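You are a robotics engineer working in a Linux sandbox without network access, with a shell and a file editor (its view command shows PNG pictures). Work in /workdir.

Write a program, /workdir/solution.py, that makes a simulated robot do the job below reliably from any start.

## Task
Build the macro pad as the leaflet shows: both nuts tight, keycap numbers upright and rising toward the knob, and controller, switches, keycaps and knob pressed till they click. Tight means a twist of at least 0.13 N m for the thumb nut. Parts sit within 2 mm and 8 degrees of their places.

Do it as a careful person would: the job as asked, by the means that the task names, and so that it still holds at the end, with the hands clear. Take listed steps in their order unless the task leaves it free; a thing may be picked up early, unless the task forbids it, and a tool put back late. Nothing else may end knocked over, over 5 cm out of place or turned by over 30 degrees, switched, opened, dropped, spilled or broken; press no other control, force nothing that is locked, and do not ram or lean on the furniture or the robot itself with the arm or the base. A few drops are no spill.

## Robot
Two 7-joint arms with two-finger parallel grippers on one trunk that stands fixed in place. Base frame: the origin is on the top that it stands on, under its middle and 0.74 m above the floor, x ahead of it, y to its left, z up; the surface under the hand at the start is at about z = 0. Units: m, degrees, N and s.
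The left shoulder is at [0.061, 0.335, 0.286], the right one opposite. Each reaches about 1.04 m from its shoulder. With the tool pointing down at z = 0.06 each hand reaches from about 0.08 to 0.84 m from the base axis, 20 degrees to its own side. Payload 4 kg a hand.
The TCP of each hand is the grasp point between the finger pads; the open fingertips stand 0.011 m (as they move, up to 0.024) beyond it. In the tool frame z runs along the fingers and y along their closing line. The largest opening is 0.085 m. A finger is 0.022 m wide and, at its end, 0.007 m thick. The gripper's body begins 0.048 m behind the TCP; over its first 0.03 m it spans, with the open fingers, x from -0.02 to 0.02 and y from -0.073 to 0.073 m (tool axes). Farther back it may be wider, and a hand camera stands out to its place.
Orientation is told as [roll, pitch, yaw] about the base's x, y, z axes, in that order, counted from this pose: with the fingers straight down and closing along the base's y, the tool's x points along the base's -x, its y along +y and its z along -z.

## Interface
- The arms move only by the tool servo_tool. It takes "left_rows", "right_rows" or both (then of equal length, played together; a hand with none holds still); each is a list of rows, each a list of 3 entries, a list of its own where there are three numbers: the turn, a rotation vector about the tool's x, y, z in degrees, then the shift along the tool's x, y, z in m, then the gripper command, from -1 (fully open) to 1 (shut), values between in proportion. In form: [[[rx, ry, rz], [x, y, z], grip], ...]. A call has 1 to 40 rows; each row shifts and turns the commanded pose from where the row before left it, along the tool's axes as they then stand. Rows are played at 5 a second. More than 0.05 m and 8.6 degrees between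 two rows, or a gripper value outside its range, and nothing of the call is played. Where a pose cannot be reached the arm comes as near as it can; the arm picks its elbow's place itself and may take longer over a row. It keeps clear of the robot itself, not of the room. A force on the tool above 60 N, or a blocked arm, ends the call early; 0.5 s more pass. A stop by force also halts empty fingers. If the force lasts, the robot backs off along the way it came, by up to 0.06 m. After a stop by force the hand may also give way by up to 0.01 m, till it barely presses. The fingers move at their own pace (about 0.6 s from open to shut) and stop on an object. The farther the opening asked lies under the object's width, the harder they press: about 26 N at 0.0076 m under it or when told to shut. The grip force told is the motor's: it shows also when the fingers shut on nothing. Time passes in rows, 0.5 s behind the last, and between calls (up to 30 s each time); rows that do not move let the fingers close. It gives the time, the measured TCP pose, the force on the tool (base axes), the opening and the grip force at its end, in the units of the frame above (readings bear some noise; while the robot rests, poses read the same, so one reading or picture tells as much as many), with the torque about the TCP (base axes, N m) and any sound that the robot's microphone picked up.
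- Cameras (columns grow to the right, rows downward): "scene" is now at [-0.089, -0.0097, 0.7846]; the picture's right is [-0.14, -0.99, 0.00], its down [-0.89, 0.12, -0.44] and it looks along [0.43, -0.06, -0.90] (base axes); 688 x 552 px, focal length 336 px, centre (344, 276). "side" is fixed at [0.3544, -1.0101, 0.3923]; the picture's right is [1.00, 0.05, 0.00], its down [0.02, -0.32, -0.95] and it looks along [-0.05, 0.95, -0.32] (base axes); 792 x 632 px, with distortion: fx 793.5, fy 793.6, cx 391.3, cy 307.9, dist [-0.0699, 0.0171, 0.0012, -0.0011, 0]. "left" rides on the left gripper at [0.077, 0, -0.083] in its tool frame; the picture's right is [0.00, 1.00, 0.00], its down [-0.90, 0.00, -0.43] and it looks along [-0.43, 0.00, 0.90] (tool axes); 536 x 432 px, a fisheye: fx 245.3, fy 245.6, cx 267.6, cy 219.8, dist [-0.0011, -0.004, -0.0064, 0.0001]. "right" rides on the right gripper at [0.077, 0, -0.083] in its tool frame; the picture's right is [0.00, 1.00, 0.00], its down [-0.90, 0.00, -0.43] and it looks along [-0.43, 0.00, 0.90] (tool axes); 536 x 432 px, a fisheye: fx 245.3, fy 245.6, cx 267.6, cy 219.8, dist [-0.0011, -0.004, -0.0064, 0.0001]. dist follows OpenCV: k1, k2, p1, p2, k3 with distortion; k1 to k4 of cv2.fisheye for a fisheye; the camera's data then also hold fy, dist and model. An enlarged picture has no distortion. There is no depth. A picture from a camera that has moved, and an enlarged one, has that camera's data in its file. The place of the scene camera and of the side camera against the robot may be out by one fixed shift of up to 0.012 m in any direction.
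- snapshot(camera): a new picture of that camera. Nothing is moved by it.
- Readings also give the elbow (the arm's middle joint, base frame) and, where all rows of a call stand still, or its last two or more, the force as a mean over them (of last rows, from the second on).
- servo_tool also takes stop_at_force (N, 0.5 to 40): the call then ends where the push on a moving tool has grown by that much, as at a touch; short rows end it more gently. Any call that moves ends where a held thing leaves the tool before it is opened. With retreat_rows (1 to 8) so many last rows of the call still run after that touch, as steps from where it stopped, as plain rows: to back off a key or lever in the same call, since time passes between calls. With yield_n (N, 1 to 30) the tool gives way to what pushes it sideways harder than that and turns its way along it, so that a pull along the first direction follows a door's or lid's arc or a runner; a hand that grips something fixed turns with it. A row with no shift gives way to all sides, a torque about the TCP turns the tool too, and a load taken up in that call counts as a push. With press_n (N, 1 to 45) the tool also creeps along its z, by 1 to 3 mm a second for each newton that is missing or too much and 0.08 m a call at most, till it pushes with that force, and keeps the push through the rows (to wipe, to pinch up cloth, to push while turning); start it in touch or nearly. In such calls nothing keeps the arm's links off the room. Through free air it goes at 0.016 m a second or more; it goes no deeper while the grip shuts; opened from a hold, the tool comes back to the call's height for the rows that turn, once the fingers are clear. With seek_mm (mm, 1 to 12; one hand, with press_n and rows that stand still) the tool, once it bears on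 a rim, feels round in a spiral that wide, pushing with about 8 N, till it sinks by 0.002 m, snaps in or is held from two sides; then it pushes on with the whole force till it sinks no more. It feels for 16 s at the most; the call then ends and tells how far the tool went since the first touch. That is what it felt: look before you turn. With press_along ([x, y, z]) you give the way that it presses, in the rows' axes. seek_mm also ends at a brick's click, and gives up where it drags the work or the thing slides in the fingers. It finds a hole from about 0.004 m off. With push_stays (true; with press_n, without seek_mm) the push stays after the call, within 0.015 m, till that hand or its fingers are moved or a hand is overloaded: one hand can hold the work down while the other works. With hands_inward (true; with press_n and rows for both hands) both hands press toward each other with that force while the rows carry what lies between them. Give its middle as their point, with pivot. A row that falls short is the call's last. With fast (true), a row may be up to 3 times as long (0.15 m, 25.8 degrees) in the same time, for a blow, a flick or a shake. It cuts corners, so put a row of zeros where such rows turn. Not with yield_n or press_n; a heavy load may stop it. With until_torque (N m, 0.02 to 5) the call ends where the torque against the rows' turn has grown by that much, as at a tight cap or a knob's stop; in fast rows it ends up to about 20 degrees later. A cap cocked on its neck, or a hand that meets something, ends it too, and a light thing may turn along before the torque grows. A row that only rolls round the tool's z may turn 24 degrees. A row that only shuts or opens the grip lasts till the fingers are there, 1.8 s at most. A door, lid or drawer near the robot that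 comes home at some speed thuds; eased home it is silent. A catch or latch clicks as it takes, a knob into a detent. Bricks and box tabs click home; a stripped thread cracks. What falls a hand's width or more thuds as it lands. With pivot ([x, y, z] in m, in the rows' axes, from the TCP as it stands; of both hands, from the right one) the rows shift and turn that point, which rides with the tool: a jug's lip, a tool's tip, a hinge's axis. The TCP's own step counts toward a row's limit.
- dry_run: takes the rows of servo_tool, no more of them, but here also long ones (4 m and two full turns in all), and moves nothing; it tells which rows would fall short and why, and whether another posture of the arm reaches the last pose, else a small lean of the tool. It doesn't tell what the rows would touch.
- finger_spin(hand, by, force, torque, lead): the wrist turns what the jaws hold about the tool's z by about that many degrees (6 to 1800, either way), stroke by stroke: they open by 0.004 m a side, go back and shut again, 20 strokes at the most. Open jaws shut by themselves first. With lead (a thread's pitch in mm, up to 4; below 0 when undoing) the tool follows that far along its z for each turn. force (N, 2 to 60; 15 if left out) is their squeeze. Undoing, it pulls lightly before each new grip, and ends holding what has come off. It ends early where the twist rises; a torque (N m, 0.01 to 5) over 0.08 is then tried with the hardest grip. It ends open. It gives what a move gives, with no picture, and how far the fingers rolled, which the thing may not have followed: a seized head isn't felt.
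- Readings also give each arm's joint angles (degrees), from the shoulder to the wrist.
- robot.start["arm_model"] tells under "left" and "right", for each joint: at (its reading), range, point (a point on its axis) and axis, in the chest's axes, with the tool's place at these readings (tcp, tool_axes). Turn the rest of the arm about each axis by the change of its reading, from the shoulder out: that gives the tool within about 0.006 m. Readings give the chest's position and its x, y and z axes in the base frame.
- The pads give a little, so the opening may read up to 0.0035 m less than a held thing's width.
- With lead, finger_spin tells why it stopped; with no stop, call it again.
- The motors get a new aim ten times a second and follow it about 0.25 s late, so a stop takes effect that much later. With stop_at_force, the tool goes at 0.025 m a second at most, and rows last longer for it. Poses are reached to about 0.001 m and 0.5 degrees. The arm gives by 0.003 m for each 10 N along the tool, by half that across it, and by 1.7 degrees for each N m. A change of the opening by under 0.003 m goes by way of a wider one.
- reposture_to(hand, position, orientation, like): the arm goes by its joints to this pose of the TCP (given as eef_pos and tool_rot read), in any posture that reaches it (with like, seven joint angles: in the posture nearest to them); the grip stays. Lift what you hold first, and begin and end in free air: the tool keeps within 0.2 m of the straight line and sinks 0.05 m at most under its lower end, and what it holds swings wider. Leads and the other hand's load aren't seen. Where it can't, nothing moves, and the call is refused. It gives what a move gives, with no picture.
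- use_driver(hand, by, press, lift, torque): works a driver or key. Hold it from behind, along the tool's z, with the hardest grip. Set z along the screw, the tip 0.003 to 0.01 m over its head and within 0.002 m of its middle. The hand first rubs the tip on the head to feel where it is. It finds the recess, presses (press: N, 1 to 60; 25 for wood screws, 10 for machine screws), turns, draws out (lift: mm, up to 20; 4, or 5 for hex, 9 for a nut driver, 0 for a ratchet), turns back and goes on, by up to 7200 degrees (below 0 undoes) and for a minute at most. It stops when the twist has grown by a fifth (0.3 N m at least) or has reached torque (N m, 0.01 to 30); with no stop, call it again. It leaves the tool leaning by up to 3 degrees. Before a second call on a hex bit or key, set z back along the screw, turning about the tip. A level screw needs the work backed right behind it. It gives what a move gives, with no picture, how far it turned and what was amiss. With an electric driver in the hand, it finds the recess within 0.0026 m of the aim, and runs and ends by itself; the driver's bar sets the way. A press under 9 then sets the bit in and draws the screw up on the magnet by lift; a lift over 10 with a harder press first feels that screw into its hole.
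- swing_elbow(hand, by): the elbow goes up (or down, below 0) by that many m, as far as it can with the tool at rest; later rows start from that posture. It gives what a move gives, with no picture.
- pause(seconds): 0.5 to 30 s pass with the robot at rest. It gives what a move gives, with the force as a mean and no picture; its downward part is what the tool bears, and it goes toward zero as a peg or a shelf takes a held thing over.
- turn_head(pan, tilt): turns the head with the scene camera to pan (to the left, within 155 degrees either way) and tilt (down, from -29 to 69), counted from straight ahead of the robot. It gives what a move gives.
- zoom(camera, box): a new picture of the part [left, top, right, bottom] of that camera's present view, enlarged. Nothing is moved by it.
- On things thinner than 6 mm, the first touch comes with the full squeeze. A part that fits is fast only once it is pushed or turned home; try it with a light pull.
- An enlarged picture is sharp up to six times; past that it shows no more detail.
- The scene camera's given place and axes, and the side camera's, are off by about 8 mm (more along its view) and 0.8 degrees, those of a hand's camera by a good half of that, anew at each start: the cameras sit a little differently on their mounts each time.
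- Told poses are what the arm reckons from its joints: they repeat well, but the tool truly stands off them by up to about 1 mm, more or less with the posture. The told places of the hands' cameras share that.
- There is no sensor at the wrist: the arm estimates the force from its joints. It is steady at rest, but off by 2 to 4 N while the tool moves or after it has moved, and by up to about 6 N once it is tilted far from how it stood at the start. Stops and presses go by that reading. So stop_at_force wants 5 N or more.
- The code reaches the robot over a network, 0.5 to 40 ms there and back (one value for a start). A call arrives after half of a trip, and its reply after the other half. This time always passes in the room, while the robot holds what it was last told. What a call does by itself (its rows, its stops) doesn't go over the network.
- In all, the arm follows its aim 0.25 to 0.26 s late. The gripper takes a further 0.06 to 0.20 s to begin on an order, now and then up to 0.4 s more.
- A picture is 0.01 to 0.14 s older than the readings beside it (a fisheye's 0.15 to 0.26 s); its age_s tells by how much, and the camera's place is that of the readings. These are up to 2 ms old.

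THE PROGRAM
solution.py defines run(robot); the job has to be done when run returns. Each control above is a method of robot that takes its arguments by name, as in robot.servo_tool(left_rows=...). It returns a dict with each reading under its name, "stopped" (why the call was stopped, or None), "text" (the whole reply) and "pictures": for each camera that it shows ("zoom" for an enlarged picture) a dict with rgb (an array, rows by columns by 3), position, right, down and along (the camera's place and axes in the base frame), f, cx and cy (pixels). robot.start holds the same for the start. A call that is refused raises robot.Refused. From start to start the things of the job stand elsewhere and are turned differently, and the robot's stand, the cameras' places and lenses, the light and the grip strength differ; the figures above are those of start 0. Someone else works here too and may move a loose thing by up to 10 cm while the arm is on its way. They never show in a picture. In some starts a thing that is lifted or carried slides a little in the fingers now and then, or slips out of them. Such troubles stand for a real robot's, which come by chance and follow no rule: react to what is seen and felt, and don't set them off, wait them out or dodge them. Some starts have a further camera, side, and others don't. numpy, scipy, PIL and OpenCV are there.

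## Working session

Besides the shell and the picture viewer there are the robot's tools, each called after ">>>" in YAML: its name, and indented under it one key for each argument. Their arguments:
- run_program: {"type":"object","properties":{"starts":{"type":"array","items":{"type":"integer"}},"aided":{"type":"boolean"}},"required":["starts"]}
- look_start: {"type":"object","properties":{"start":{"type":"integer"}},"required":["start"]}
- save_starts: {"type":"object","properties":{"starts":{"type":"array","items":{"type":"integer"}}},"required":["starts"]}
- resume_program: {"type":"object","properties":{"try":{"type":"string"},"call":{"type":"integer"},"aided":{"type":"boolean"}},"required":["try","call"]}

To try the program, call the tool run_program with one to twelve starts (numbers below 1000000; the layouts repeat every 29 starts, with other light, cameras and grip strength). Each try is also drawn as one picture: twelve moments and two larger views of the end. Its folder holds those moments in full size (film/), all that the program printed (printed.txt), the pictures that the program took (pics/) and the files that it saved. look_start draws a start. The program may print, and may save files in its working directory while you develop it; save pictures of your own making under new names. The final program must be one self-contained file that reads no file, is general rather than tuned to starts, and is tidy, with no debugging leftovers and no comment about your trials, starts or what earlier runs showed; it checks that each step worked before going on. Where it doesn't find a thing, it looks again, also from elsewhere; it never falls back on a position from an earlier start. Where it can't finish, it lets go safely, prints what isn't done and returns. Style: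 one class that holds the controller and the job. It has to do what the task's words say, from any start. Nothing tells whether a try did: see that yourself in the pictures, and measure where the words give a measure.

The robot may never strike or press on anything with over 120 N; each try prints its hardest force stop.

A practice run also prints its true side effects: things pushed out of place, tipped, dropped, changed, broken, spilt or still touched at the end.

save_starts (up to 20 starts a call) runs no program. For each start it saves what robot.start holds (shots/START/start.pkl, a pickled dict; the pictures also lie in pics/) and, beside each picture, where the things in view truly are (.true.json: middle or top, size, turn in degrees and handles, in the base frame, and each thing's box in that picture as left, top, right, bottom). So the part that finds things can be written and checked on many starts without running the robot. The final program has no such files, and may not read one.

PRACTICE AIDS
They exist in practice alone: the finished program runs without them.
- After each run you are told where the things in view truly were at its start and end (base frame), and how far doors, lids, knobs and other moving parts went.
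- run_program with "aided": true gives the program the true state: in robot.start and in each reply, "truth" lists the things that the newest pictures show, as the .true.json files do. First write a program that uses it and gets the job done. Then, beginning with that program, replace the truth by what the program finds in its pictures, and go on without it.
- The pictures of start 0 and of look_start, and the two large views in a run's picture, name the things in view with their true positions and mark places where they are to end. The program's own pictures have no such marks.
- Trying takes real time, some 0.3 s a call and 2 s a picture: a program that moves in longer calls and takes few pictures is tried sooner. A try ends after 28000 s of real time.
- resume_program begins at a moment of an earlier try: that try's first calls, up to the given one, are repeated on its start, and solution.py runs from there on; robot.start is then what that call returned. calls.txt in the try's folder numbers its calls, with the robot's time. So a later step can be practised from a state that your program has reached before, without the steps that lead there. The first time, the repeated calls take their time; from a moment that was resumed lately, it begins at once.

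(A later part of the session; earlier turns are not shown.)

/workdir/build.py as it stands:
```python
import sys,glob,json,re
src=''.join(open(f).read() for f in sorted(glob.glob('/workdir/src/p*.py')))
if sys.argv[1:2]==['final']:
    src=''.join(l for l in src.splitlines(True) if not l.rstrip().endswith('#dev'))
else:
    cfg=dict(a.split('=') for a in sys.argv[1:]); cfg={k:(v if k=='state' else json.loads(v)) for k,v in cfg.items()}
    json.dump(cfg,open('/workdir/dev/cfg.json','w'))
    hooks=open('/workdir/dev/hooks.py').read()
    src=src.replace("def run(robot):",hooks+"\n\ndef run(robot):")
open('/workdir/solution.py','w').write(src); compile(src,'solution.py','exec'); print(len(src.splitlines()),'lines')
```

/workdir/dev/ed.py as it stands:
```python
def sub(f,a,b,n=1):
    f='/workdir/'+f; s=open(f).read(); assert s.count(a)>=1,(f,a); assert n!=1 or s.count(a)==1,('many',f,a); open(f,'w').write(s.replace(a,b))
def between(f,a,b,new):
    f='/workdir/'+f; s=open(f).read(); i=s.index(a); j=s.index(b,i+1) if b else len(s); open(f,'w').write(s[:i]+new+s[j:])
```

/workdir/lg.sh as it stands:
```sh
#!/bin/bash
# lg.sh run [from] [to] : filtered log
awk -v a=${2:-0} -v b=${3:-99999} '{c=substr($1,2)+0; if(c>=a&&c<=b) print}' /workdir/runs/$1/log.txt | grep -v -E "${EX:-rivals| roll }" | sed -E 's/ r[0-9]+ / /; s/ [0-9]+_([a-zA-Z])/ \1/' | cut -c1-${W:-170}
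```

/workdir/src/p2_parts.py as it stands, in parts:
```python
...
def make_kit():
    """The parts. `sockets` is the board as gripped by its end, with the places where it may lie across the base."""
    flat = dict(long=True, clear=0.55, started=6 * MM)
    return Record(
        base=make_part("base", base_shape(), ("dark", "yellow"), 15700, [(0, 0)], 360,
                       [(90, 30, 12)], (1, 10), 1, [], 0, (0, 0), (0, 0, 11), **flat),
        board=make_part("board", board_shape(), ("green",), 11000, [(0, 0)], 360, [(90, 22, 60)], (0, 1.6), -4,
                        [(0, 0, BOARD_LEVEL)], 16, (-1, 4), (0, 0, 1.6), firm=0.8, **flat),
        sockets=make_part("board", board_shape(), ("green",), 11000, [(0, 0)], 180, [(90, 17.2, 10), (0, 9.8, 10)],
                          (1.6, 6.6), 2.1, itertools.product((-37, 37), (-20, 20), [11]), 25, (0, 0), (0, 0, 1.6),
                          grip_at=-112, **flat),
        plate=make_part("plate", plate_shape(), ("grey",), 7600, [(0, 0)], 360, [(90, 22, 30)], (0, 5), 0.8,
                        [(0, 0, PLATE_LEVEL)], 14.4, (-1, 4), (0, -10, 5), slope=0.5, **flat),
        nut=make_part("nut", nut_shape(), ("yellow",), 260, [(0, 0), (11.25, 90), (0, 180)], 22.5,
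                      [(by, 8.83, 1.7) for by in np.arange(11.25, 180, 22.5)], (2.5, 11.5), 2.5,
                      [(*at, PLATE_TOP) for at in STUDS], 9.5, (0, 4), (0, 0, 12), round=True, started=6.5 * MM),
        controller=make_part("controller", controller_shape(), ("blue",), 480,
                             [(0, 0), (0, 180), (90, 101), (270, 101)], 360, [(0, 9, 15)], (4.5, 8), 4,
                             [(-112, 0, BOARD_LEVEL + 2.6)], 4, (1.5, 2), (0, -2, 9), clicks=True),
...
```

```bash
cd /workdir && ./lg.sh 027_start0 0 75 | cut -c1-150; ./lg.sh 027_start0 200 | cut -c1-150;  ./lg.sh 027_start12 0 70 | cut -c1-150; grep grasp runs/025_start8/log.txt; grep shut runs/025_start8/log.txt
```

```text
c4 t6 pads_left 0.852 [2.39 -2.40 2.82]
c8 t14 pads_right 0.879 [-1.61 -0.29 0.84]
c20 t24 base 0.831 0.652 0.734 [135.1 -42.3 0.5] yaw -107.1 tilt 0.8
c20 t24 scene error [-6.53 13.82]
c20 t24 ===== 0 board
c23 t30 board 0.842 0.719 0.758 [304.1 -34.7 8.2] yaw 72.5 tilt 16.8
c23 t30 grasp left (0 -17.453 16.815 0) 2.995 0.472 0.399 1.138 0.025 [76 35 0 103 25 36 -79]
c28 t45 close 0.841 [301.6 -34.1 7.1] yaw 72.9 tilt 16.2
c30 t48 down None [0.49 0.35 -0.38] (-0.800 -1.000 0.300)
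c31 t49 shut 0.020 26.000 (-0.700 -1.300 0.000)
c37 t52 held 0.756 [-0.19 0.28 -0.01] [0.52 0.07 0.27] 0.020
c45 t64 board 0.846 0.556 0.557 [419.4 40.6 0.8] yaw 90.0 tilt 0.7
c45 t64 grasp left (0 0.041 -0.660 0) 0.899 0.483 0.051 0.094 0.022 [48 43 0 83 -1 55 -47]
c49 t68 close 0.870 [419.8 41.1 -0.9] yaw 90.0 tilt 1.1
c51 t71 down None [-0.01 -0.05 0.01] (-0.500 -0.100 1.200)
c52 t72 shut 0.020 25.300 (-0.100 -0.100 2.700)
c57 t75 held 0.714 [0.27 0.23 -0.02] [-0.21 0.54 0.10] 0.020
c65 t87 board 0.856 0.554 0.548 [419.9 40.5 0.7] yaw 90.0 tilt 0.7
c65 t87 grasp left (0 0.021 -0.712 0) 0.706 0.484 0.045 0.088 0.021 [48 43 0 83 -1 55 -47]
c69 t92 close 0.880 [419.8 40.9 -1.2] yaw 90.0 tilt 0.9
c71 t94 down None [0.04 -0.41 -0.04] (0.200 -1.000 1.600)
c72 t96 shut 0.020 26.000 (0.600 -1.200 3.000)
c200 t243 shut 0.020 26.400 (0.100 -1.200 1.200)
c205 t246 held 0.713 [0.28 0.46 -0.04] [-0.23 0.52 0.07] 0.020
c213 t258 board 0.857 0.548 0.556 [419.4 40.3 0.8] yaw 90.1 tilt 1.0
c213 t258 grasp left (0 0.116 -1.003 0) 0.609 0.485 0.120 0.164 0.021 [48 43 0 82 -1 55 -47]
c217 t262 close 0.888 [420.1 41.0 -1.1] yaw 90.1 tilt 1.1
c219 t265 down None [0.20 0.05 -0.27] (-0.900 -1.100 0.300)
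c220 t266 shut 0.020 25.900 (-0.200 -1.100 1.200)
c225 t269 held 0.708 [0.28 0.27 0.02] [-0.22 0.49 0.12] 0.020
c4 t6 pads_left 0.874 [1.24 -2.82 1.86]
c8 t13 pads_right 0.874 [3.39 3.07 -9.80]
c20 t23 base 0.880 0.635 0.715 [185.5 79.3 0.9] yaw -90.5 tilt 0.3
c20 t23 scene error [-9.41 4.77]
c20 t23 ===== 0 board
c23 t32 board 0.865 0.656 0.678 [465.1 442.0 0.3] yaw -1.7 tilt 0.7
c23 t32 grasp left (0 -91.748 -0.656 0) 0.003 0.488 0.517 0.733 0.020 [-48 24 -36 128 26 34 85]
c27 t38 close 0.840 [464.6 441.6 -0.4] yaw -2.0 tilt 0.5
c32 t42 down None [0.31 0.07 -0.01] (0.200 -0.900 1.800)
c33 t44 shut 0.020 22.300 (0.500 -1.000 3.300)
c38 t47 held 0.777 [0.67 0.23 -0.42] [-0.21 -0.33 -0.01] 0.020
c38 t47 via [-9 22 -7 122 13 32 4]
c48 t80 board 0.835 0.496 0.547 [166.1 117.4 10.5] yaw 180.0 tilt 0.3
c48 t80 grasp right (0 89.972 0.135 0) 1.054 0.482 0.484 0.582 0.030 [64 38 -0 93 -0 49 26]
c52 t86 close 0.865 [167.0 116.6 10.7] yaw 179.8 tilt 0.8
c54 t88 down None [-0.08 -0.01 -0.35] (0.900 -0.300 0.900)
c55 t89 shut 0.020 21.900 (1.000 -0.200 0.800)
c60 t92 held 0.790 [0.04 -0.42 -0.17] [0.64 -0.72 0.06] 0.020
c68 t103 board 0.833 0.433 0.434 [166.1 117.1 9.9] yaw 180.0 tilt 0.9
c68 t103 grasp right (0 89.955 -0.865 0) 0.291 0.486 0.347 0.384 0.030 [64 39 -0 92 0 50 25]
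c24 t31 r40 grasp right (90 89.839 0.355 15) 3.750 0.714 0.343 0.568 0.023 [56 52 -0 64 -0 64 33]
c67 t70 r99 grasp right (90 101.250 -0.081 -15) 3.750 0.303 0.143 0.393 0.028 [31 29 -0 112 0 39 70]
c31 t40 r46 shut 0.044 35.600 (1.000 1.800 3.300)
c74 t81 r108 shut 0.044 35.600 (0.000 0.000 2.300)
```

```bash
cd /workdir && cat > /tmp/e1.py <<'E'
exec(open('/workdir/dev/ed.py').read())
P2='src/p2_parts.py'
sub(P2,"firm=0.8","firm=0.62")
sub(P2,"itertools.product((-37, 37), (-20, 20), [11]), 25, (0, 0), (0, 0, 1.6),\n                          grip_at","itertools.product((-37, 37), (-90, -20, 20, 90), [11]), 25, (0, 0),\n                          (0, 0, 1.6), grip_at")
E
python3 /tmp/e1.py && python3 build.py
```

```text
1805 lines
```

>>> run_program:
  starts: [0,1,2,3,5,6,8,10,12,13,16,19]

```text
start 0: the program ran to its end; ended at 279 s after 237 calls; force stops 0; side effects: none; picture: runs/028_start0/film.png
truly, at the start (base frame, m): macro pad base middle [0.133, -0.042, 0.017], turned -107.0 degrees; circuit board middle [0.299, -0.033, 0.018], turned 73.0 degrees; switch plate middle [0.359, -0.217, 0.014], turned -86.0 degrees; thumb nut middle [0.386, -0.333, 0.006], turned 161.0 degrees; thumb nut middle [0.488, -0.302, 0.006], turned -116.0 degrees; blue controller middle [0.43, 0.23, 0.006], turned 130.0 degrees; key switch middle [0.247, 0.158, 0.008], turned 179.0 degrees; key switch middle [0.056, 0.197, 0.008], turned -34.0 degrees; key switch middle [0.548, 0.287, 0.008], turned 10.0 degrees; key switch middle [0.229, 0.236, 0.02], turned 126.0 degrees; key switch middle [0.179, 0.16, 0.008], turned -19.0 degrees; key switch middle [0.219, 0.118, 0.008], turned 138.0 degrees; red keycap middle [0.287, -0.187, 0.006],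 turned -81.0 degrees; orange keycap middle [0.211, -0.36, 0.006], turned -110.0 degrees; yellow keycap middle [0.227, -0.217, 0.006], turned -123.0 degrees; green keycap middle [0.355, -0.106, 0.006], turned 79.0 degrees
truly, at the end (base frame, m): macro pad base middle [0.133, -0.042, 0.017], turned -107.0 degrees; circuit board middle [0.213, -0.105, 0.025], turned -17.0 degrees; switch plate middle [0.358, -0.218, 0.014], turned -87.0 degrees; thumb nut middle [0.386, -0.333, 0.006], turned 161.0 degrees; thumb nut middle [0.488, -0.302, 0.006], turned -116.0 degrees; blue controller middle [0.43, 0.23, 0.006], turned 130.0 degrees; key switch middle [0.247, 0.158, 0.008], turned 179.0 degrees; key switch middle [0.056, 0.197, 0.008], turned -34.0 degrees; key switch middle [0.548, 0.287, 0.008], turned 10.0 degrees; key switch middle [0.229, 0.236, 0.02], turned 126.0 degrees; key switch middle [0.179, 0.16, 0.008], turned -19.0 degrees; key switch middle [0.219, 0.118, 0.008], turned 138.0 degrees; red keycap middle [0.287, -0.187, 0.006], turned -81.0 degrees; orange keycap middle [0.211, -0.36, 0.006], turned -110.0 degrees; yellow keycap middle [0.227, -0.217, 0.006], turned -123.0 degrees; green keycap middle [0.355, -0.106, 0.006], turned 79.0 degrees
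Cannot go on: the board would not go into its place.
Not fitted: board, plate, nut, nut, controller, switch, switch, switch, switch, switch, switch, keycap F1, keycap F2, keycap F3, keycap F4, keycap F5, keycap F6, knob.

start 1: the program ran to its end; ended at 1423 s after 1176 calls; force stops 0; side effects: none; picture: runs/028_start1/film.png
truly, at the start (base frame, m): macro pad base middle [0.292, -0.004, 0.017], turned -84.0 degrees; circuit board middle [0.199, 0.134, 0.011], turned 88.0 degrees; switch plate middle [0.403, -0.092, 0.014], turned -103.0 degrees; thumb nut middle [0.282, -0.173, 0.006], turned -90.0 degrees; thumb nut middle [0.403, -0.266, 0.006], turned 112.0 degrees; blue controller middle [0.266, 0.374, 0.006], turned 22.0 degrees; key switch middle [0.435, 0.047, 0.008], turned 34.0 degrees; key switch middle [0.197, -0.128, 0.008], turned -54.0 degrees; key switch middle [0.347, 0.228, 0.02], turned -16.0 degrees; key switch middle [0.355, 0.411, 0.008], turned -17.0 degrees; key switch middle [0.165, -0.053, 0.008], turned 132.0 degrees; key switch middle [0.462, 0.307, 0.008], turned -46.0 degrees; red keycap middle [0.218, -0.22, 0.006], turned -86.0 degrees; orange keycap middle [0.275, -0.291, 0.006], turned -87.0 degrees; yellow keycap middle [0.425, -0.227, 0.006], turned -85.0 degrees; green keycap middle [0.258, -0.343, 0.006], turned 92.0 degrees
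truly, at the end (base frame, m): macro pad base middle [0.29, -0.005, 0.017], turned -86.0 degrees; circuit board middle [0.29, -0.005, 0.029], turned -85.0 degrees; switch plate middle [0.29, -0.005, 0.022], turned -85.0 degrees; thumb nut middle [0.289, 0.071, 0.03], turned -112.0 degrees; thumb nut middle [0.301, -0.08, 0.03], turned 64.0 degrees; blue controller middle [0.281, 0.107, 0.026], turned -85.0 degrees; key switch middle [0.292, -0.053, 0.026], turned -85.0 degrees; key switch middle [0.297, -0.014, 0.026], turned -85.0 degrees; key switch middle [0.295, -0.033, 0.026], turned 5.0 degrees; key switch middle [0.28, 0.042, 0.026], turned -85.0 degrees; key switch middle [0.292, 0.005, 0.026], turned -85.0 degrees; key switch middle [0.286, 0.023, 0.026], turned 94.0 degrees; red keycap middle [0.28, 0.042, 0.037], turned -85.0 degrees; orange keycap middle [0.286, 0.023, 0.037], turned -85.0 degrees; yellow keycap middle [0.292, 0.005, 0.037], turned -86.0 degrees; green keycap middle [0.297, -0.014, 0.037], turned -85.0 degrees
The macro pad is built.

start 2: the program ran to its end; ended at 1227 s after 962 calls; force stops 0; side effects: none; picture: runs/028_start2/film.png
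truly, at the start (base frame, m): macro pad base middle [0.269, -0.031, 0.017], turned -89.0 degrees; circuit board middle [0.39, 0.079, 0.023], turned -90.0 degrees; switch plate middle [0.353, -0.165, 0.014], turned -90.0 degrees; thumb nut middle [0.38, -0.402, 0.006], turned 149.0 degrees; thumb nut middle [0.094, -0.075, 0.006], turned -163.0 degrees; blue controller middle [0.203, 0.372, 0.006], turned -133.0 degrees; key switch middle [0.131, -0.124, 0.008], turned -101.0 degrees; key switch middle [0.2, 0.103, 0.008], turned 51.0 degrees; key switch middle [0.352, 0.229, 0.008], turned 49.0 degrees; key switch middle [0.162, 0.139, 0.008], turned 2.0 degrees; key switch middle [0.169, -0.035, 0.008], turned 113.0 degrees; key switch middle [0.199, 0.051, 0.008], turned 45.0 degrees; red keycap middle [0.326, -0.303, 0.006], turned -67.0 degrees; orange keycap middle [0.385, -0.305, 0.006], turned 6.0 degrees; yellow keycap middle [0.193, -0.358, 0.006], turned -113.0 degrees; green keycap middle [0.463, -0.342, 0.006], turned -71.0 degrees
truly, at the end (base frame, m): macro pad base middle [0.267, -0.031, 0.017], turned -88.0 degrees; circuit board middle [0.267, -0.03, 0.029], turned -88.0 degrees; switch plate middle [0.267, -0.03, 0.022], turned -88.0 degrees; thumb nut middle [0.274, -0.107, 0.03], turned 111.0 degrees; thumb nut middle [0.27, 0.045, 0.03], turned 169.0 degrees; blue controller middle [0.264, 0.082, 0.026], turned -88.0 degrees; key switch middle [0.273, -0.04, 0.026], turned -88.0 degrees; key switch middle [0.271, -0.059, 0.026], turned 91.0 degrees; key switch middle [0.266, -0.078, 0.026], turned -88.0 degrees; key switch middle [0.26, 0.017, 0.026], turned -88.0 degrees; key switch middle [0.264, -0.002, 0.026], turned -88.0 degrees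; key switch middle [0.27, -0.021, 0.026], turned -89.0 degrees; red keycap middle [0.26, 0.017, 0.037], turned -88.0 degrees; orange keycap middle [0.264, -0.002, 0.037], turned -89.0 degrees; yellow keycap middle [0.27, -0.021, 0.037], turned -89.0 degrees; green keycap middle [0.273, -0.04, 0.037], turned -88.0 degrees
The macro pad is built.

start 3: the program ran to its end; ended at 1516 s after 1209 calls; force stops 0; side effects: none; picture: runs/028_start3/film.png
truly, at the start (base frame, m): macro pad base middle [0.247, -0.039, 0.017], turned -87.0 degrees; circuit board middle [0.358, 0.11, 0.023], turned -75.0 degrees; switch plate middle [0.375, -0.168, 0.014], turned -94.0 degrees; thumb nut middle [0.206, -0.484, 0.006], turned 141.0 degrees; thumb nut middle [0.163, -0.345, 0.006], turned -38.0 degrees; blue controller middle [0.082, 0.076, 0.006], turned -63.0 degrees; key switch middle [0.178, -0.06, 0.008], turned 117.0 degrees; key switch middle [0.123, 0.258, 0.008], turned -22.0 degrees; key switch middle [0.216, 0.303, 0.008], turned 102.0 degrees; key switch middle [0.437, 0.255, 0.008], turned 80.0 degrees; key switch middle [0.498, 0.288, 0.008], turned -175.0 degrees; key switch middle [0.069, 0.157, 0.008], turned -90.0 degrees; red keycap middle [0.342, -0.291, 0.006], turned -92.0 degrees; orange keycap middle [0.153, -0.301, 0.006], turned 31.0 degrees; yellow keycap middle [0.232, -0.37, 0.006], turned -112.0 degrees; green keycap middle [0.315, -0.085, 0.006], turned 169.0 degrees
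truly, at the end (base frame, m): macro pad base middle [0.247, -0.037, 0.017], turned -84.0 degrees; circuit board middle [0.247, -0.037, 0.029], turned -84.0 degrees; switch plate middle [0.247, -0.037, 0.022], turned -84.0 degrees; thumb nut middle [0.259, -0.112, 0.03], turned 38.0 degrees; thumb nut middle [0.245, 0.039, 0.03], turned -115.0 degrees; blue controller middle [0.236, 0.074, 0.026], turned -84.0 degrees; key switch middle [0.236, 0.009, 0.026], turned -85.0 degrees; key switch middle [0.254, -0.046, 0.026], turned -84.0 degrees; key switch middle [0.249, -0.028, 0.026], turned -85.0 degrees; key switch middle [0.25, -0.085, 0.026], turned -85.0 degrees; key switch middle [0.242, -0.009, 0.026], turned -84.0 degrees; key switch middle [0.253, -0.066, 0.026], turned -85.0 degrees; red keycap middle [0.236, 0.009, 0.037], turned -85.0 degrees; orange keycap middle [0.242, -0.009, 0.037], turned -84.0 degrees; yellow keycap middle [0.249, -0.028, 0.037], turned -84.0 degrees; green keycap middle [0.315, -0.085, 0.006], turned 169.0 degrees
Cannot go on: the keycap F4 would not go into its place.
Not fitted: keycap F4, keycap F5, keycap F6, knob.

start 5: the program ran to its end; ended at 1025 s after 797 calls; force stops 0; side effects: none; picture: runs/028_start5/film.png
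truly, at the start (base frame, m): macro pad base middle [0.296, -0.065, 0.017], turned -92.0 degrees; circuit board middle [0.462, 0.265, 0.013], turned 0.0 degrees; switch plate middle [0.404, -0.137, 0.014], turned -77.0 degrees; thumb nut middle [0.193, -0.375, 0.006], turned 20.0 degrees; thumb nut middle [0.204, -0.271, 0.006], turned 117.0 degrees; blue controller middle [0.523, 0.35, 0.006], turned 48.0 degrees; key switch middle [0.123, 0.069, 0.008], turned -47.0 degrees; key switch middle [0.089, 0.115, 0.008], turned -133.0 degrees; key switch middle [0.226, 0.014, 0.008], turned 162.0 degrees; key switch middle [0.406, -0.023, 0.008], turned 170.0 degrees; key switch middle [0.473, 0.31, 0.008], turned 47.0 degrees; key switch middle [0.133, -0.057, 0.008], turned 50.0 degrees; red keycap middle [0.445, -0.277, 0.006], turned -72.0 degrees; orange keycap middle [0.363, -0.264, 0.006], turned 162.0 degrees; yellow keycap middle [0.45, -0.356, 0.006], turned -121.0 degrees; green keycap middle [0.395, -0.414, 0.006], turned -179.0 degrees
truly, at the end (base frame, m): macro pad base middle [0.287, -0.065, 0.017], turned -93.0 degrees; circuit board middle [0.287, -0.065, 0.029], turned -93.0 degrees; switch plate middle [0.287, -0.066, 0.022], turned -93.0 degrees; thumb nut middle [0.288, -0.141, 0.03], turned -62.0 degrees; thumb nut middle [0.296, 0.011, 0.03], turned 144.0 degrees; blue controller middle [0.294, 0.047, 0.026], turned -93.0 degrees; key switch middle [0.123, 0.069, 0.008], turned -47.0 degrees; key switch middle [0.291, -0.056, 0.026], turned -93.0 degrees; key switch middle [0.287, -0.037, 0.026], turned 87.0 degrees; key switch middle [0.284, -0.018, 0.026], turned 87.0 degrees; key switch middle [0.387, 0.072, 0.007], turned -56.0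 degrees; key switch middle [0.133, -0.057, 0.008], turned 50.0 degrees; red keycap middle [0.445, -0.277, 0.006], turned -72.0 degrees; orange keycap middle [0.363, -0.264, 0.006], turned 162.0 degrees; yellow keycap middle [0.45, -0.356, 0.006], turned -121.0 degrees; green keycap middle [0.395, -0.414, 0.006], turned -179.0 degrees
Cannot go on: the switch would not go into its place.
Not fitted: switch, switch, switch, keycap F1, keycap F2, keycap F3, keycap F4, keycap F5, keycap F6, knob.

start 6: the program ran to its end; ended at 966 s after 755 calls; force stops 0; side effects: none; picture: runs/028_start6/film.png
truly, at the start (base frame, m): macro pad base middle [0.281, 0.083, 0.017], turned -91.0 degrees; circuit board middle [0.434, 0.241, 0.023], turned -77.0 degrees; switch plate middle [0.444, -0.025, 0.014], turned -112.0 degrees; thumb nut middle [0.374, -0.257, 0.006], turned 56.0 degrees; thumb nut middle [0.489, -0.22, 0.006], turned 46.0 degrees; blue controller middle [0.172, 0.264, 0.006], turned -119.0 degrees; key switch middle [0.546, 0.395, 0.008], turned -14.0 degrees; key switch middle [0.332, 0.374, 0.02], turned -121.0 degrees; key switch middle [0.319, 0.283, 0.008], turned 37.0 degrees; key switch middle [0.222, 0.164, 0.008], turned -144.0 degrees; key switch middle [0.222, 0.3, 0.008], turned -30.0 degrees; key switch middle [0.341, 0.511, 0.008], turned 168.0 degrees; red keycap middle [0.283, -0.188, 0.006], turned -86.0 degrees; orange keycap middle [0.237, -0.18, 0.006], turned 51.0 degrees; yellow keycap middle [0.35, -0.203, 0.006], turned -105.0 degrees; green keycap middle [0.513, -0.274, 0.006], turned -32.0 degrees
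truly, at the end (base frame, m): macro pad base middle [0.282, 0.083, 0.017], turned -91.0 degrees; circuit board middle [0.282, 0.082, 0.029], turned -91.0 degrees; switch plate middle [0.282, 0.082, 0.022], turned -91.0 degrees; thumb nut middle [0.289, 0.159, 0.03], turned 21.0 degrees; thumb nut middle [0.286, 0.007, 0.03], turned 64.0 degrees; blue controller middle [0.284, 0.194, 0.026], turned -91.0 degrees; key switch middle [0.285, 0.092, 0.026], turned -90.0 degrees; key switch middle [0.285, 0.054, 0.028], turned -91.0 degrees; key switch middle [0.319, 0.283, 0.008], turned 37.0 degrees; key switch middle [0.288, 0.073, 0.026], turned -91.0 degrees; key switch middle [0.28, 0.111, 0.026], turned -91.0 degrees; key switch middle [0.277, 0.13, 0.026], turned 89.0 degrees; red keycap middle [0.283, -0.188, 0.006], turned -86.0 degrees; orange keycap middle [0.237, -0.18, 0.006], turned 51.0 degrees; yellow keycap middle [0.35, -0.203, 0.006], turned -105.0 degrees; green keycap middle [0.513, -0.274, 0.006], turned -32.0 degrees
Cannot go on: 42 is not a number from 0.5 to 40.
Not fitted: switch, switch, keycap F1, keycap F2, keycap F3, keycap F4, keycap F5, keycap F6, knob.

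start 8: the program ran to its end; ended at 124 s after 118 calls; force stops 0; side effects: none; picture: runs/028_start8/film.png
truly, at the start (base frame, m): macro pad base middle [0.22, 0.137, 0.017], turned 7.0 degrees; circuit board middle [0.399, 0.169, 0.023], turned -90.0 degrees; switch plate middle [0.4, -0.106, 0.014], turned -79.0 degrees; thumb nut middle [0.399, -0.324, 0.006], turned 90.0 degrees; thumb nut middle [0.144, -0.326, 0.006], turned 99.0 degrees; blue controller middle [0.459, 0.329, 0.006], turned -44.0 degrees; key switch middle [0.489, 0.237, 0.008], turned 102.0 degrees; key switch middle [0.352, 0.368, 0.008], turned -170.0 degrees; key switch middle [0.215, 0.221, 0.008], turned 81.0 degrees; key switch middle [0.335, -0.014, 0.008], turned 120.0 degrees; key switch middle [0.283, 0.311, 0.02], turned -49.0 degrees; key switch middle [0.262, 0.368, 0.008], turned 102.0 degrees; red keycap middle [0.258, -0.176, 0.006], turned -53.0 degrees; orange keycap middle [0.372, -0.401, 0.006], turned 24.0 degrees; yellow keycap middle [0.36, -0.326, 0.006], turned -96.0 degrees; green keycap middle [0.189, -0.031, 0.006], turned 5.0 degrees
truly, at the end (base frame, m): macro pad base middle [0.22, 0.137, 0.017], turned 7.0 degrees; circuit board middle [0.399, 0.169, 0.023], turned -91.0 degrees; switch plate middle [0.4, -0.106, 0.014], turned -79.0 degrees; thumb nut middle [0.399, -0.324, 0.006], turned 90.0 degrees; thumb nut middle [0.144, -0.326, 0.006], turned 99.0 degrees; blue controller middle [0.459, 0.329, 0.006], turned -44.0 degrees; key switch middle [0.489, 0.237, 0.008], turned 102.0 degrees; key switch middle [0.352, 0.368, 0.008], turned -170.0 degrees; key switch middle [0.215, 0.221, 0.008], turned 81.0 degrees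; key switch middle [0.335, -0.014, 0.008], turned 120.0 degrees; key switch middle [0.283, 0.311, 0.02], turned -49.0 degrees; key switch middle [0.262, 0.368, 0.008], turned 102.0 degrees; red keycap middle [0.258, -0.176, 0.006], turned -53.0 degrees; orange keycap middle [0.372, -0.401, 0.006], turned 24.0 degrees; yellow keycap middle [0.36, -0.326, 0.006], turned -96.0 degrees; green keycap middle [0.189, -0.031, 0.006], turned 5.0 degrees
Cannot go on: the board would not go into its place.
Not fitted: board, plate, nut, nut, controller, switch, switch, switch, switch, switch, switch, keycap F1, keycap F2, keycap F3, keycap F4, keycap F5, keycap F6, knob.

start 10: the program ran to its end; ended at 1000 s after 734 calls; force stops 0; side effects: none; picture: runs/028_start10/film.png
truly, at the start (base frame, m): macro pad base middle [0.178, -0.138, 0.017], turned -27.0 degrees; circuit board middle [0.403, -0.035, 0.023], turned -90.0 degrees; switch plate middle [0.411, -0.327, 0.014], turned -93.0 degrees; thumb nut middle [0.234, -0.347, 0.006], turned 94.0 degrees; thumb nut middle [0.268, -0.396, 0.006], turned -168.0 degrees; blue controller middle [0.533, 0.149, 0.006], turned -151.0 degrees; key switch middle [0.46, -0.091, 0.008], turned -175.0 degrees; key switch middle [0.15, 0.038, 0.008], turned -132.0 degrees; key switch middle [0.211, 0.143, 0.008], turned 169.0 degrees; key switch middle [0.127, -0.01, 0.008], turned -180.0 degrees; key switch middle [0.492, 0.054, 0.008], turned -75.0 degrees; key switch middle [0.272, -0.277, 0.008], turned -42.0 degrees; red keycap middle [0.207, -0.476, 0.006], turned -117.0 degrees; orange keycap middle [0.421, -0.207, 0.006], turned -159.0 degrees; yellow keycap middle [0.253, -0.507, 0.006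], turned -114.0 degrees; green keycap middle [0.416, -0.46, 0.006], turned 4.0 degrees
truly, at the end (base frame, m): macro pad base middle [0.183, -0.13, 0.017], turned -26.0 degrees; circuit board middle [0.184, -0.13, 0.029], turned -26.0 degrees; switch plate middle [0.184, -0.13, 0.022], turned -26.0 degrees; thumb nut middle [0.254, -0.16, 0.03], turned 36.0 degrees; thumb nut middle [0.118, -0.092, 0.03], turned 138.0 degrees; blue controller middle [0.084, -0.08, 0.026], turned -26.0 degrees; key switch middle [0.46, -0.091, 0.008], turned -175.0 degrees; key switch middle [0.15, 0.038, 0.008], turned -132.0 degrees; key switch middle [0.211, 0.143, 0.008], turned 169.0 degrees; key switch middle [0.308, -0.071, 0.007], turned 150.0 degrees; key switch middle [0.492, 0.054, 0.008], turned -75.0 degrees; key switch middle [0.272, -0.277, 0.008], turned -42.0 degrees; red keycap middle [0.207, -0.476, 0.006], turned -117.0 degrees; orange keycap middle [0.421, -0.207, 0.006], turned -159.0 degrees; yellow keycap middle [0.253, -0.507, 0.006], turned -114.0 degrees; green keycap middle [0.416, -0.46, 0.006], turned 4.0 degrees
Cannot go on: the switch would not go into its place.
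Not fitted: switch, switch, switch, switch, switch, switch, keycap F1, keycap F2, keycap F3, keycap F4, keycap F5, keycap F6, knob.

start 12: the program ran to its end; ended at 777 s after 613 calls; force stops 0; side effects: none; picture: runs/028_start12/film.png
truly, at the start (base frame, m): macro pad base middle [0.185, 0.079, 0.017], turned -90.0 degrees; circuit board middle [0.464, 0.441, 0.011], turned -2.0 degrees; switch plate middle [0.356, 0.056, 0.014], turned -82.0 degrees; thumb nut middle [0.302, -0.203, 0.006], turned 178.0 degrees; thumb nut middle [0.23, -0.242, 0.006], turned 69.0 degrees; blue controller middle [0.267, 0.586, 0.006], turned 11.0 degrees; key switch middle [0.14, 0.272, 0.008], turned 153.0 degrees; key switch middle [0.259, 0.242, 0.008], turned -55.0 degrees; key switch middle [0.312, 0.226, 0.008], turned 160.0 degrees; key switch middle [0.062, 0.223, 0.008], turned 89.0 degrees; key switch middle [0.185, 0.301, 0.008], turned 75.0 degrees; key switch middle [0.255, 0.165, 0.008], turned 143.0 degrees; red keycap middle [0.282, 0.022, 0.006], turned -50.0 degrees; orange keycap middle [0.273, 0.155, 0.006], turned 62.0 degrees; yellow keycap middle [0.319, -0.095, 0.006], turned -106.0 degrees; green keycap middle [0.098, 0.179, 0.006], turned 163.0 degrees
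truly, at the end (base frame, m): macro pad base middle [0.181, 0.077, 0.017], turned -90.0 degrees; circuit board middle [0.181, 0.078, 0.029], turned -90.0 degrees; switch plate middle [0.181, 0.078, 0.022], turned -90.0 degrees; thumb nut middle [0.186, 0.001, 0.03], turned -166.0 degrees; thumb nut middle [0.185, 0.153, 0.03], turned 41.0 degrees; blue controller middle [0.181, 0.19, 0.026], turned -90.0 degrees; key switch middle [0.179, 0.106, 0.026], turned -90.0 degrees; key switch middle [0.259, 0.242, 0.008], turned -55.0 degrees; key switch middle [0.175, 0.125, 0.026], turned 90.0 degrees; key switch middle [0.111, 0.295, 0.008], turned 91.0 degrees; key switch middle [0.185, 0.301, 0.008], turned 75.0 degrees; key switch middle [0.255, 0.165, 0.008], turned 143.0 degrees; red keycap middle [0.282, 0.022, 0.006], turned -50.0 degrees; orange keycap middle [0.273, 0.155, 0.006], turned 62.0 degrees; yellow keycap middle [0.319, -0.095, 0.006], turned -106.0 degrees; green keycap middle [0.098, 0.179, 0.006], turned 163.0 degrees
Cannot go on: the switch lies where the fingers cannot get at it.
Not fitted: switch, switch, switch, switch, keycap F1, keycap F2, keycap F3, keycap F4, keycap F5, keycap F6, knob.

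start 13: the program ran to its end; ended at 1614 s after 1277 calls; force stops 0; side effects: none; picture: runs/028_start13/film.png
truly, at the start (base frame, m): macro pad base middle [0.246, 0.064, 0.017], turned 88.0 degrees; circuit board middle [0.421, 0.305, 0.021], turned 93.0 degrees; switch plate middle [0.388, 0.01, 0.014], turned -92.0 degrees; thumb nut middle [0.48, -0.173, 0.006], turned -11.0 degrees; thumb nut middle [0.329, -0.305, 0.006], turned -60.0 degrees; blue controller middle [0.355, 0.535, 0.006], turned -78.0 degrees; key switch middle [0.183, 0.177, 0.008], turned 119.0 degrees; key switch middle [0.484, 0.342, 0.008], turned 95.0 degrees; key switch middle [0.197, 0.274, 0.008], turned 48.0 degrees; key switch middle [0.323, 0.176, 0.008], turned -117.0 degrees; key switch middle [0.186, 0.394, 0.008], turned 56.0 degrees; key switch middle [0.518, 0.419, 0.008], turned 89.0 degrees; red keycap middle [0.425, -0.15, 0.006], turned -106.0 degrees; orange keycap middle [0.162, 0.028, 0.006], turned 54.0 degrees; yellow keycap middle [0.266, -0.216, 0.006], turned -90.0 degrees; green keycap middle [0.288, -0.308, 0.006], turned 47.0 degrees
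truly, at the end (base frame, m): macro pad base middle [0.242, 0.064, 0.017], turned 90.0 degrees; circuit board middle [0.242, 0.064, 0.029], turned 90.0 degrees; switch plate middle [0.242, 0.064, 0.022], turned 89.0 degrees; thumb nut middle [0.238, 0.14, 0.03], turned 44.0 degrees; thumb nut middle [0.237, -0.012, 0.03], turned -148.0 degrees; blue controller middle [0.241, -0.048, 0.026], turned 90.0 degrees; key switch middle [0.239, 0.055, 0.026], turned 90.0 degrees; key switch middle [0.247, 0.017, 0.027], turned 91.0 degrees; key switch middle [0.239, 0.093, 0.026], turned 90.0 degrees; key switch middle [0.236, 0.074, 0.026], turned -91.0 degrees; key switch middle [0.244, 0.112, 0.026], turned 89.0 degrees; key switch middle [0.244, 0.036, 0.026], turned 90.0 degrees; red keycap middle [0.247, 0.017, 0.038], turned 90.0 degrees; orange keycap middle [0.244, 0.036, 0.037], turned 90.0 degrees; yellow keycap middle [0.239, 0.055, 0.037], turned 89.0 degrees; green keycap middle [0.236, 0.074, 0.037], turned 89.0 degrees
Cannot go on: the knob would not go into its place.
Not fitted: knob.

start 16: the program ran to its end; ended at 80 s after 45 calls; force stops 0; side effects: none; picture: runs/028_start16/film.png
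truly, at the start (base frame, m): macro pad base middle [0.202, 0.21, 0.017], turned 171.0 degrees; circuit board middle [0.381, 0.343, 0.023], turned -92.0 degrees; switch plate middle [0.411, 0.036, 0.014], turned -103.0 degrees; thumb nut middle [0.438, -0.21, 0.006], turned 88.0 degrees; thumb nut middle [0.144, 0.095, 0.006], turned -19.0 degrees; blue controller middle [0.483, 0.387, 0.006], turned -169.0 degrees; key switch middle [0.2, 0.395, 0.008], turned 8.0 degrees; key switch middle [0.491, 0.314, 0.008], turned -179.0 degrees; key switch middle [0.259, 0.116, 0.008], turned -69.0 degrees; key switch middle [0.322, 0.514, 0.008], turned -135.0 degrees; key switch middle [0.142, 0.369, 0.008], turned -138.0 degrees; key switch middle [0.22, 0.286, 0.008], turned 6.0 degrees; red keycap middle [0.418, -0.131, 0.006], turned -105.0 degrees; orange keycap middle [0.293, -0.237, 0.006], turned -110.0 degrees; yellow keycap middle [0.21, -0.221, 0.006], turned -64.0 degrees; green keycap middle [0.251, -0.025, 0.006], turned -114.0 degrees
truly, at the end (base frame, m): macro pad base middle [0.202, 0.21, 0.017], turned 171.0 degrees; circuit board middle [0.351, 0.343, 0.017], turned -89.0 degrees; switch plate middle [0.411, 0.036, 0.014], turned -103.0 degrees; thumb nut middle [0.438, -0.21, 0.006], turned 88.0 degrees; thumb nut middle [0.144, 0.095, 0.006], turned -19.0 degrees; blue controller middle [0.483, 0.387, 0.006], turned -169.0 degrees; key switch middle [0.2, 0.395, 0.008], turned 8.0 degrees; key switch middle [0.491, 0.314, 0.008], turned -179.0 degrees; key switch middle [0.259, 0.116, 0.008], turned -69.0 degrees; key switch middle [0.322, 0.514, 0.008], turned -135.0 degrees; key switch middle [0.142, 0.369, 0.008], turned -138.0 degrees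; key switch middle [0.22, 0.286, 0.008], turned 6.0 degrees; red keycap middle [0.418, -0.131, 0.006], turned -105.0 degrees; orange keycap middle [0.293, -0.237, 0.006], turned -110.0 degrees; yellow keycap middle [0.21, -0.221, 0.006], turned -64.0 degrees; green keycap middle [0.251, -0.025, 0.006], turned -114.0 degrees
Cannot go on: the board lies where the fingers cannot get at it.
Not fitted: board, plate, nut, nut, controller, switch, switch, switch, switch, switch, switch, keycap F1, keycap F2, keycap F3, keycap F4, keycap F5, keycap F6, knob.

start 19: the program ran to its end; ended at 543 s after 435 calls; force stops 0; side effects: none; picture: runs/028_start19/film.png
truly, at the start (base frame, m): macro pad base middle [0.309, 0.012, 0.017], turned -86.0 degrees; circuit board middle [0.396, 0.161, 0.023], turned -88.0 degrees; switch plate middle [0.431, -0.087, 0.014], turned -87.0 degrees; thumb nut middle [0.211, -0.09, 0.006], turned 62.0 degrees; thumb nut middle [0.493, -0.244, 0.006], turned -168.0 degrees; blue controller middle [0.145, 0.378, 0.006], turned -17.0 degrees; key switch middle [0.507, 0.462, 0.008], turned -69.0 degrees; key switch middle [0.191, 0.071, 0.008], turned -77.0 degrees; key switch middle [0.491, 0.302, 0.008], turned -104.0 degrees; key switch middle [0.319, 0.29, 0.007], turned -53.0 degrees; key switch middle [0.243, 0.103, 0.008], turned -112.0 degrees; key switch middle [0.464, 0.126, 0.008], turned 103.0 degrees; red keycap middle [0.36, -0.276, 0.006], turned -120.0 degrees; orange keycap middle [0.139, -0.023, 0.006], turned 73.0 degrees; yellow keycap middle [0.417, -0.21, 0.006], turned -61.0 degrees; green keycap middle [0.432, -0.382, 0.006], turned -155.0 degrees
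truly, at the end (base frame, m): macro pad base middle [0.306, 0.009, 0.017], turned -87.0 degrees; circuit board middle [0.306, 0.009, 0.029], turned -87.0 degrees; switch plate middle [0.307, 0.009, 0.022], turned -87.0 degrees; thumb nut middle [0.308, 0.085, 0.03], turned 37.0 degrees; thumb nut middle [0.315, -0.067, 0.03], turned 149.0 degrees; blue controller middle [0.145, 0.378, 0.006], turned -17.0 degrees; key switch middle [0.507, 0.462, 0.008], turned -69.0 degrees; key switch middle [0.191, 0.071, 0.008], turned -77.0 degrees; key switch middle [0.491, 0.302, 0.008], turned -104.0 degrees; key switch middle [0.319, 0.29, 0.007], turned -53.0 degrees; key switch middle [0.243, 0.103, 0.008], turned -112.0 degrees; key switch middle [0.464, 0.126, 0.008], turned 103.0 degrees; red keycap middle [0.36, -0.276, 0.006], turned -120.0 degrees; orange keycap middle [0.139, -0.023, 0.006], turned 73.0 degrees; yellow keycap middle [0.417, -0.21, 0.006], turned -61.0 degrees; green keycap middle [0.432, -0.382, 0.006], turned -155.0 degrees
Cannot go on: the controller lies where the fingers cannot get at it.
Not fitted: controller, switch, switch, switch, switch, switch, switch, keycap F1, keycap F2, keycap F3, keycap F4, keycap F5, keycap F6, knob.
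```

```bash
cd /workdir && for s in 0 8 16; do echo "--- $s"; ./lg.sh 028_start$s 20 110 | cut -c1-160 | head -32; done
```

```text
--- 0
c20 t24 base 0.830 0.655 0.733 [135.1 -41.6 0.5] yaw -107.1 tilt 0.8
c20 t24 scene error [-6.42 14.75]
c20 t24 ===== 0 board
c23 t31 board 0.855 0.726 0.754 [304.2 -34.1 8.2] yaw 72.6 tilt 16.1
c23 t31 grasp left (0 -17.422 16.067 0) 3.275 0.470 0.406 1.141 0.025 [76 35 0 103 24 36 -77]
c28 t46 close 0.853 [301.7 -34.0 7.0] yaw 73.0 tilt 16.2
c31 t49 down None [0.26 0.39 -0.18] (-0.300 -1.400 0.300)
c32 t50 shut 0.020 26.100 (0.000 -0.400 -1.100)
c38 t54 held 0.750 [-0.07 -0.17 -0.10] [0.65 0.23 0.41] 0.020
c46 t69 board 0.834 0.736 0.752 [212.0 -103.0 12.9] yaw -16.7 tilt 1.4
c46 t69 grasp left (0 -106.682 0.661 0) 4.474 0.463 0.376 0.822 0.010 [83 29 0 112 -0 38 24]
c50 t74 close 0.833 [212.9 -102.8 13.8] yaw -16.6 tilt 1.2
c52 t77 down None [-0.33 0.48 -0.10] (0.000 -1.100 0.700)
c53 t78 shut 0.020 25.900 (0.300 -1.300 0.400)
c58 t81 held 0.762 [0.26 -0.76 0.36] [0.06 -0.04 0.02] 0.020
c66 t91 board 0.835 0.741 0.771 [211.4 -105.1 12.8] yaw -17.4 tilt 1.4
c66 t91 grasp left (0 -107.423 0.691 0) 4.368 0.464 0.372 0.789 0.011 [83 29 0 112 -0 38 24]
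c70 t96 close 0.842 [212.1 -104.9 13.8] yaw -17.4 tilt 1.2
c72 t99 down None [-0.27 0.40 -0.27] (-0.500 -1.400 -0.100)
c73 t100 shut 0.020 26.200 (-0.500 -1.100 -0.400)
c78 t103 held 0.766 [0.01 -0.90 0.19] [0.04 0.08 -0.01] 0.020
c86 t114 board 0.839 0.738 0.768 [209.3 -104.6 12.9] yaw -17.3 tilt 1.3
c86 t114 grasp left (0 -107.304 0.368 0) 4.313 0.464 0.368 0.768 0.011 [84 29 0 112 -0 39 24]
c90 t118 close 0.838 [210.0 -104.6 13.6] yaw -17.2 tilt 1.2
c92 t121 down None [-0.17 0.05 0.13] (0.900 -0.900 0.200)
c93 t122 shut 0.020 25.400 (0.600 -1.000 0.300)
c98 t125 held 0.765 [0.27 -0.87 0.36] [0.14 0.13 0.02] 0.020
c106 t136 board 0.839 0.741 0.765 [209.7 -103.8 13.0] yaw -17.3 tilt 1.3
c106 t136 grasp left (0 -107.282 0.408 0) 4.483 0.463 0.375 0.810 0.011 [84 29 0 112 -0 38 24]
c110 t141 close 0.842 [210.3 -103.8 13.9] yaw -17.2 tilt 1.2
--- 8
c20 t23 base 0.815 0.686 0.743 [220.2 136.8 0.5] yaw 6.8 tilt 0.2
c20 t23 scene error [10.99 3.07]
c20 t23 ===== 0 board
c23 t30 board 0.845 0.643 0.650 [398.9 168.3 10.8] yaw -90.1 tilt 0.8
c23 t30 grasp right (90 89.887 0.271 30) 10.210 0.714 0.393 0.619 0.023 [57 54 -0 60 -0 66 33]
c27 t35 close 0.912 [398.5 168.8 11.6] yaw -90.1 tilt 0.5
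c29 t38 down None [0.05 0.12 -0.05] (1.200 1.700 2.600)
c30 t39 shut 0.044 35.200 (0.600 1.600 2.700)
c32 t42 STOP servo_tool stopped in row 3 (right hand): the held thing left the tool; the commanded pose is now the measured one (([0.40 0.33 0.66] [-1.10 -4.90 
c35 t45 board 0.612 0.604 0.633 [398.8 177.7 17.9] yaw -90.6 tilt 8.1
c35 t45 grasp right (90 89.270 -7.980 15) 7.544 0.717 0.626 0.836 0.027 [59 60 -0 46 4 81 29]
c39 t49 close 0.335 [399.7 176.5 15.9] yaw -89.0 tilt 8.6
c44 t53 board 0.594 0.585 0.625 [398.9 176.2 12.9] yaw -90.6 tilt 5.4
c44 t53 grasp right (90 89.330 -5.386 15) 6.516 0.716 0.587 0.787 0.023 [59 58 -0 52 3 75 30]
c48 t58 close 0.380 [398.8 176.7 13.5] yaw -91.3 tilt 5.2
c53 t62 board 0.552 0.589 0.629 [398.7 179.2 17.6] yaw -90.7 tilt 8.0
c53 t62 grasp right (90 89.037 -7.700 15) 10.894 0.719 0.662 0.871 0.027 [59 60 -0 46 4 80 29]
c57 t66 close 0.377 [399.8 178.6 16.5] yaw -89.1 tilt 8.1
c62 t70 board 0.565 0.583 0.621 [398.7 176.1 13.1] yaw -90.6 tilt 5.5
c62 t70 grasp right (90 89.219 -5.280 15) 8.875 0.717 0.627 0.827 0.023 [59 57 -0 52 3 75 30]
c66 t74 close 0.391 [398.5 177.0 14.1] yaw -91.2 tilt 5.6
c71 t78 board 0.618 0.603 0.624 [398.6 176.6 15.5] yaw -90.5 tilt 7.0
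c71 t78 grasp right (90 89.371 -6.948 15) 6.210 0.716 0.589 0.793 0.025 [59 59 -0 49 4 78 29]
c75 t82 close 0.389 [400.0 177.1 15.9] yaw -89.2 tilt 7.1
c80 t87 board 0.555 0.584 0.627 [398.9 177.0 14.6] yaw -90.7 tilt 6.0
c80 t87 grasp right (90 89.016 -5.419 15) 12.866 0.719 0.693 0.896 0.025 [59 58 -0 51 3 76 30]
c84 t91 close 0.392 [398.7 177.3 14.3] yaw -91.2 tilt 6.0
c89 t95 board 0.614 0.600 0.624 [399.1 178.5 19.2] yaw -90.9 tilt 8.6
c89 t95 grasp right (90 88.821 -8.428 15) 10.633 0.720 0.587 0.798 0.028 [59 61 -0 45 4 82 28]
c93 t99 close 0.331 [399.5 178.0 19.1] yaw -89.8 tilt 9.1
c98 t103 board 0.613 0.602 0.627 [398.7 177.4 17.3] yaw -90.5 tilt 7.8
c98 t103 grasp right (90 89.326 -7.708 15) 7.291 0.717 0.669 0.874 0.027 [59 60 -0 47 4 80 29]
--- 16
c21 t34 base 0.865 0.702 0.764 [201.7 210.2 0.5] yaw 170.8 tilt 0.5
c21 t34 scene error [11.42 -4.82]
c21 t34 ===== 0 board
c25 t46 board 0.850 0.658 0.682 [381.6 343.2 10.8] yaw -92.0 tilt 3.1
c25 t46 grasp right (90 88.029 3.110 -15) 4.607 0.715 0.382 1.325 0.022 [63 72 -0 20 -1 86 25]
c30 t56 close 0.878 [380.5 343.7 12.1] yaw -92.1 tilt 3.1
c34 t60 down None [-0.19 0.11 -0.62] (-1.000 1.000 0.900)
c35 t62 shut 0.044 32.000 (-0.500 1.200 0.800)
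c37 t65 STOP servo_tool stopped in row 3 (right hand): the held thing left the tool; the commanded pose is now the measured one (([0.40 0.33 0.66] [1.40 -5.20 1
c41 t74 board 0.812 0.717 0.685 [354.8 342.5 7.4] yaw -88.7 tilt 18.9
```

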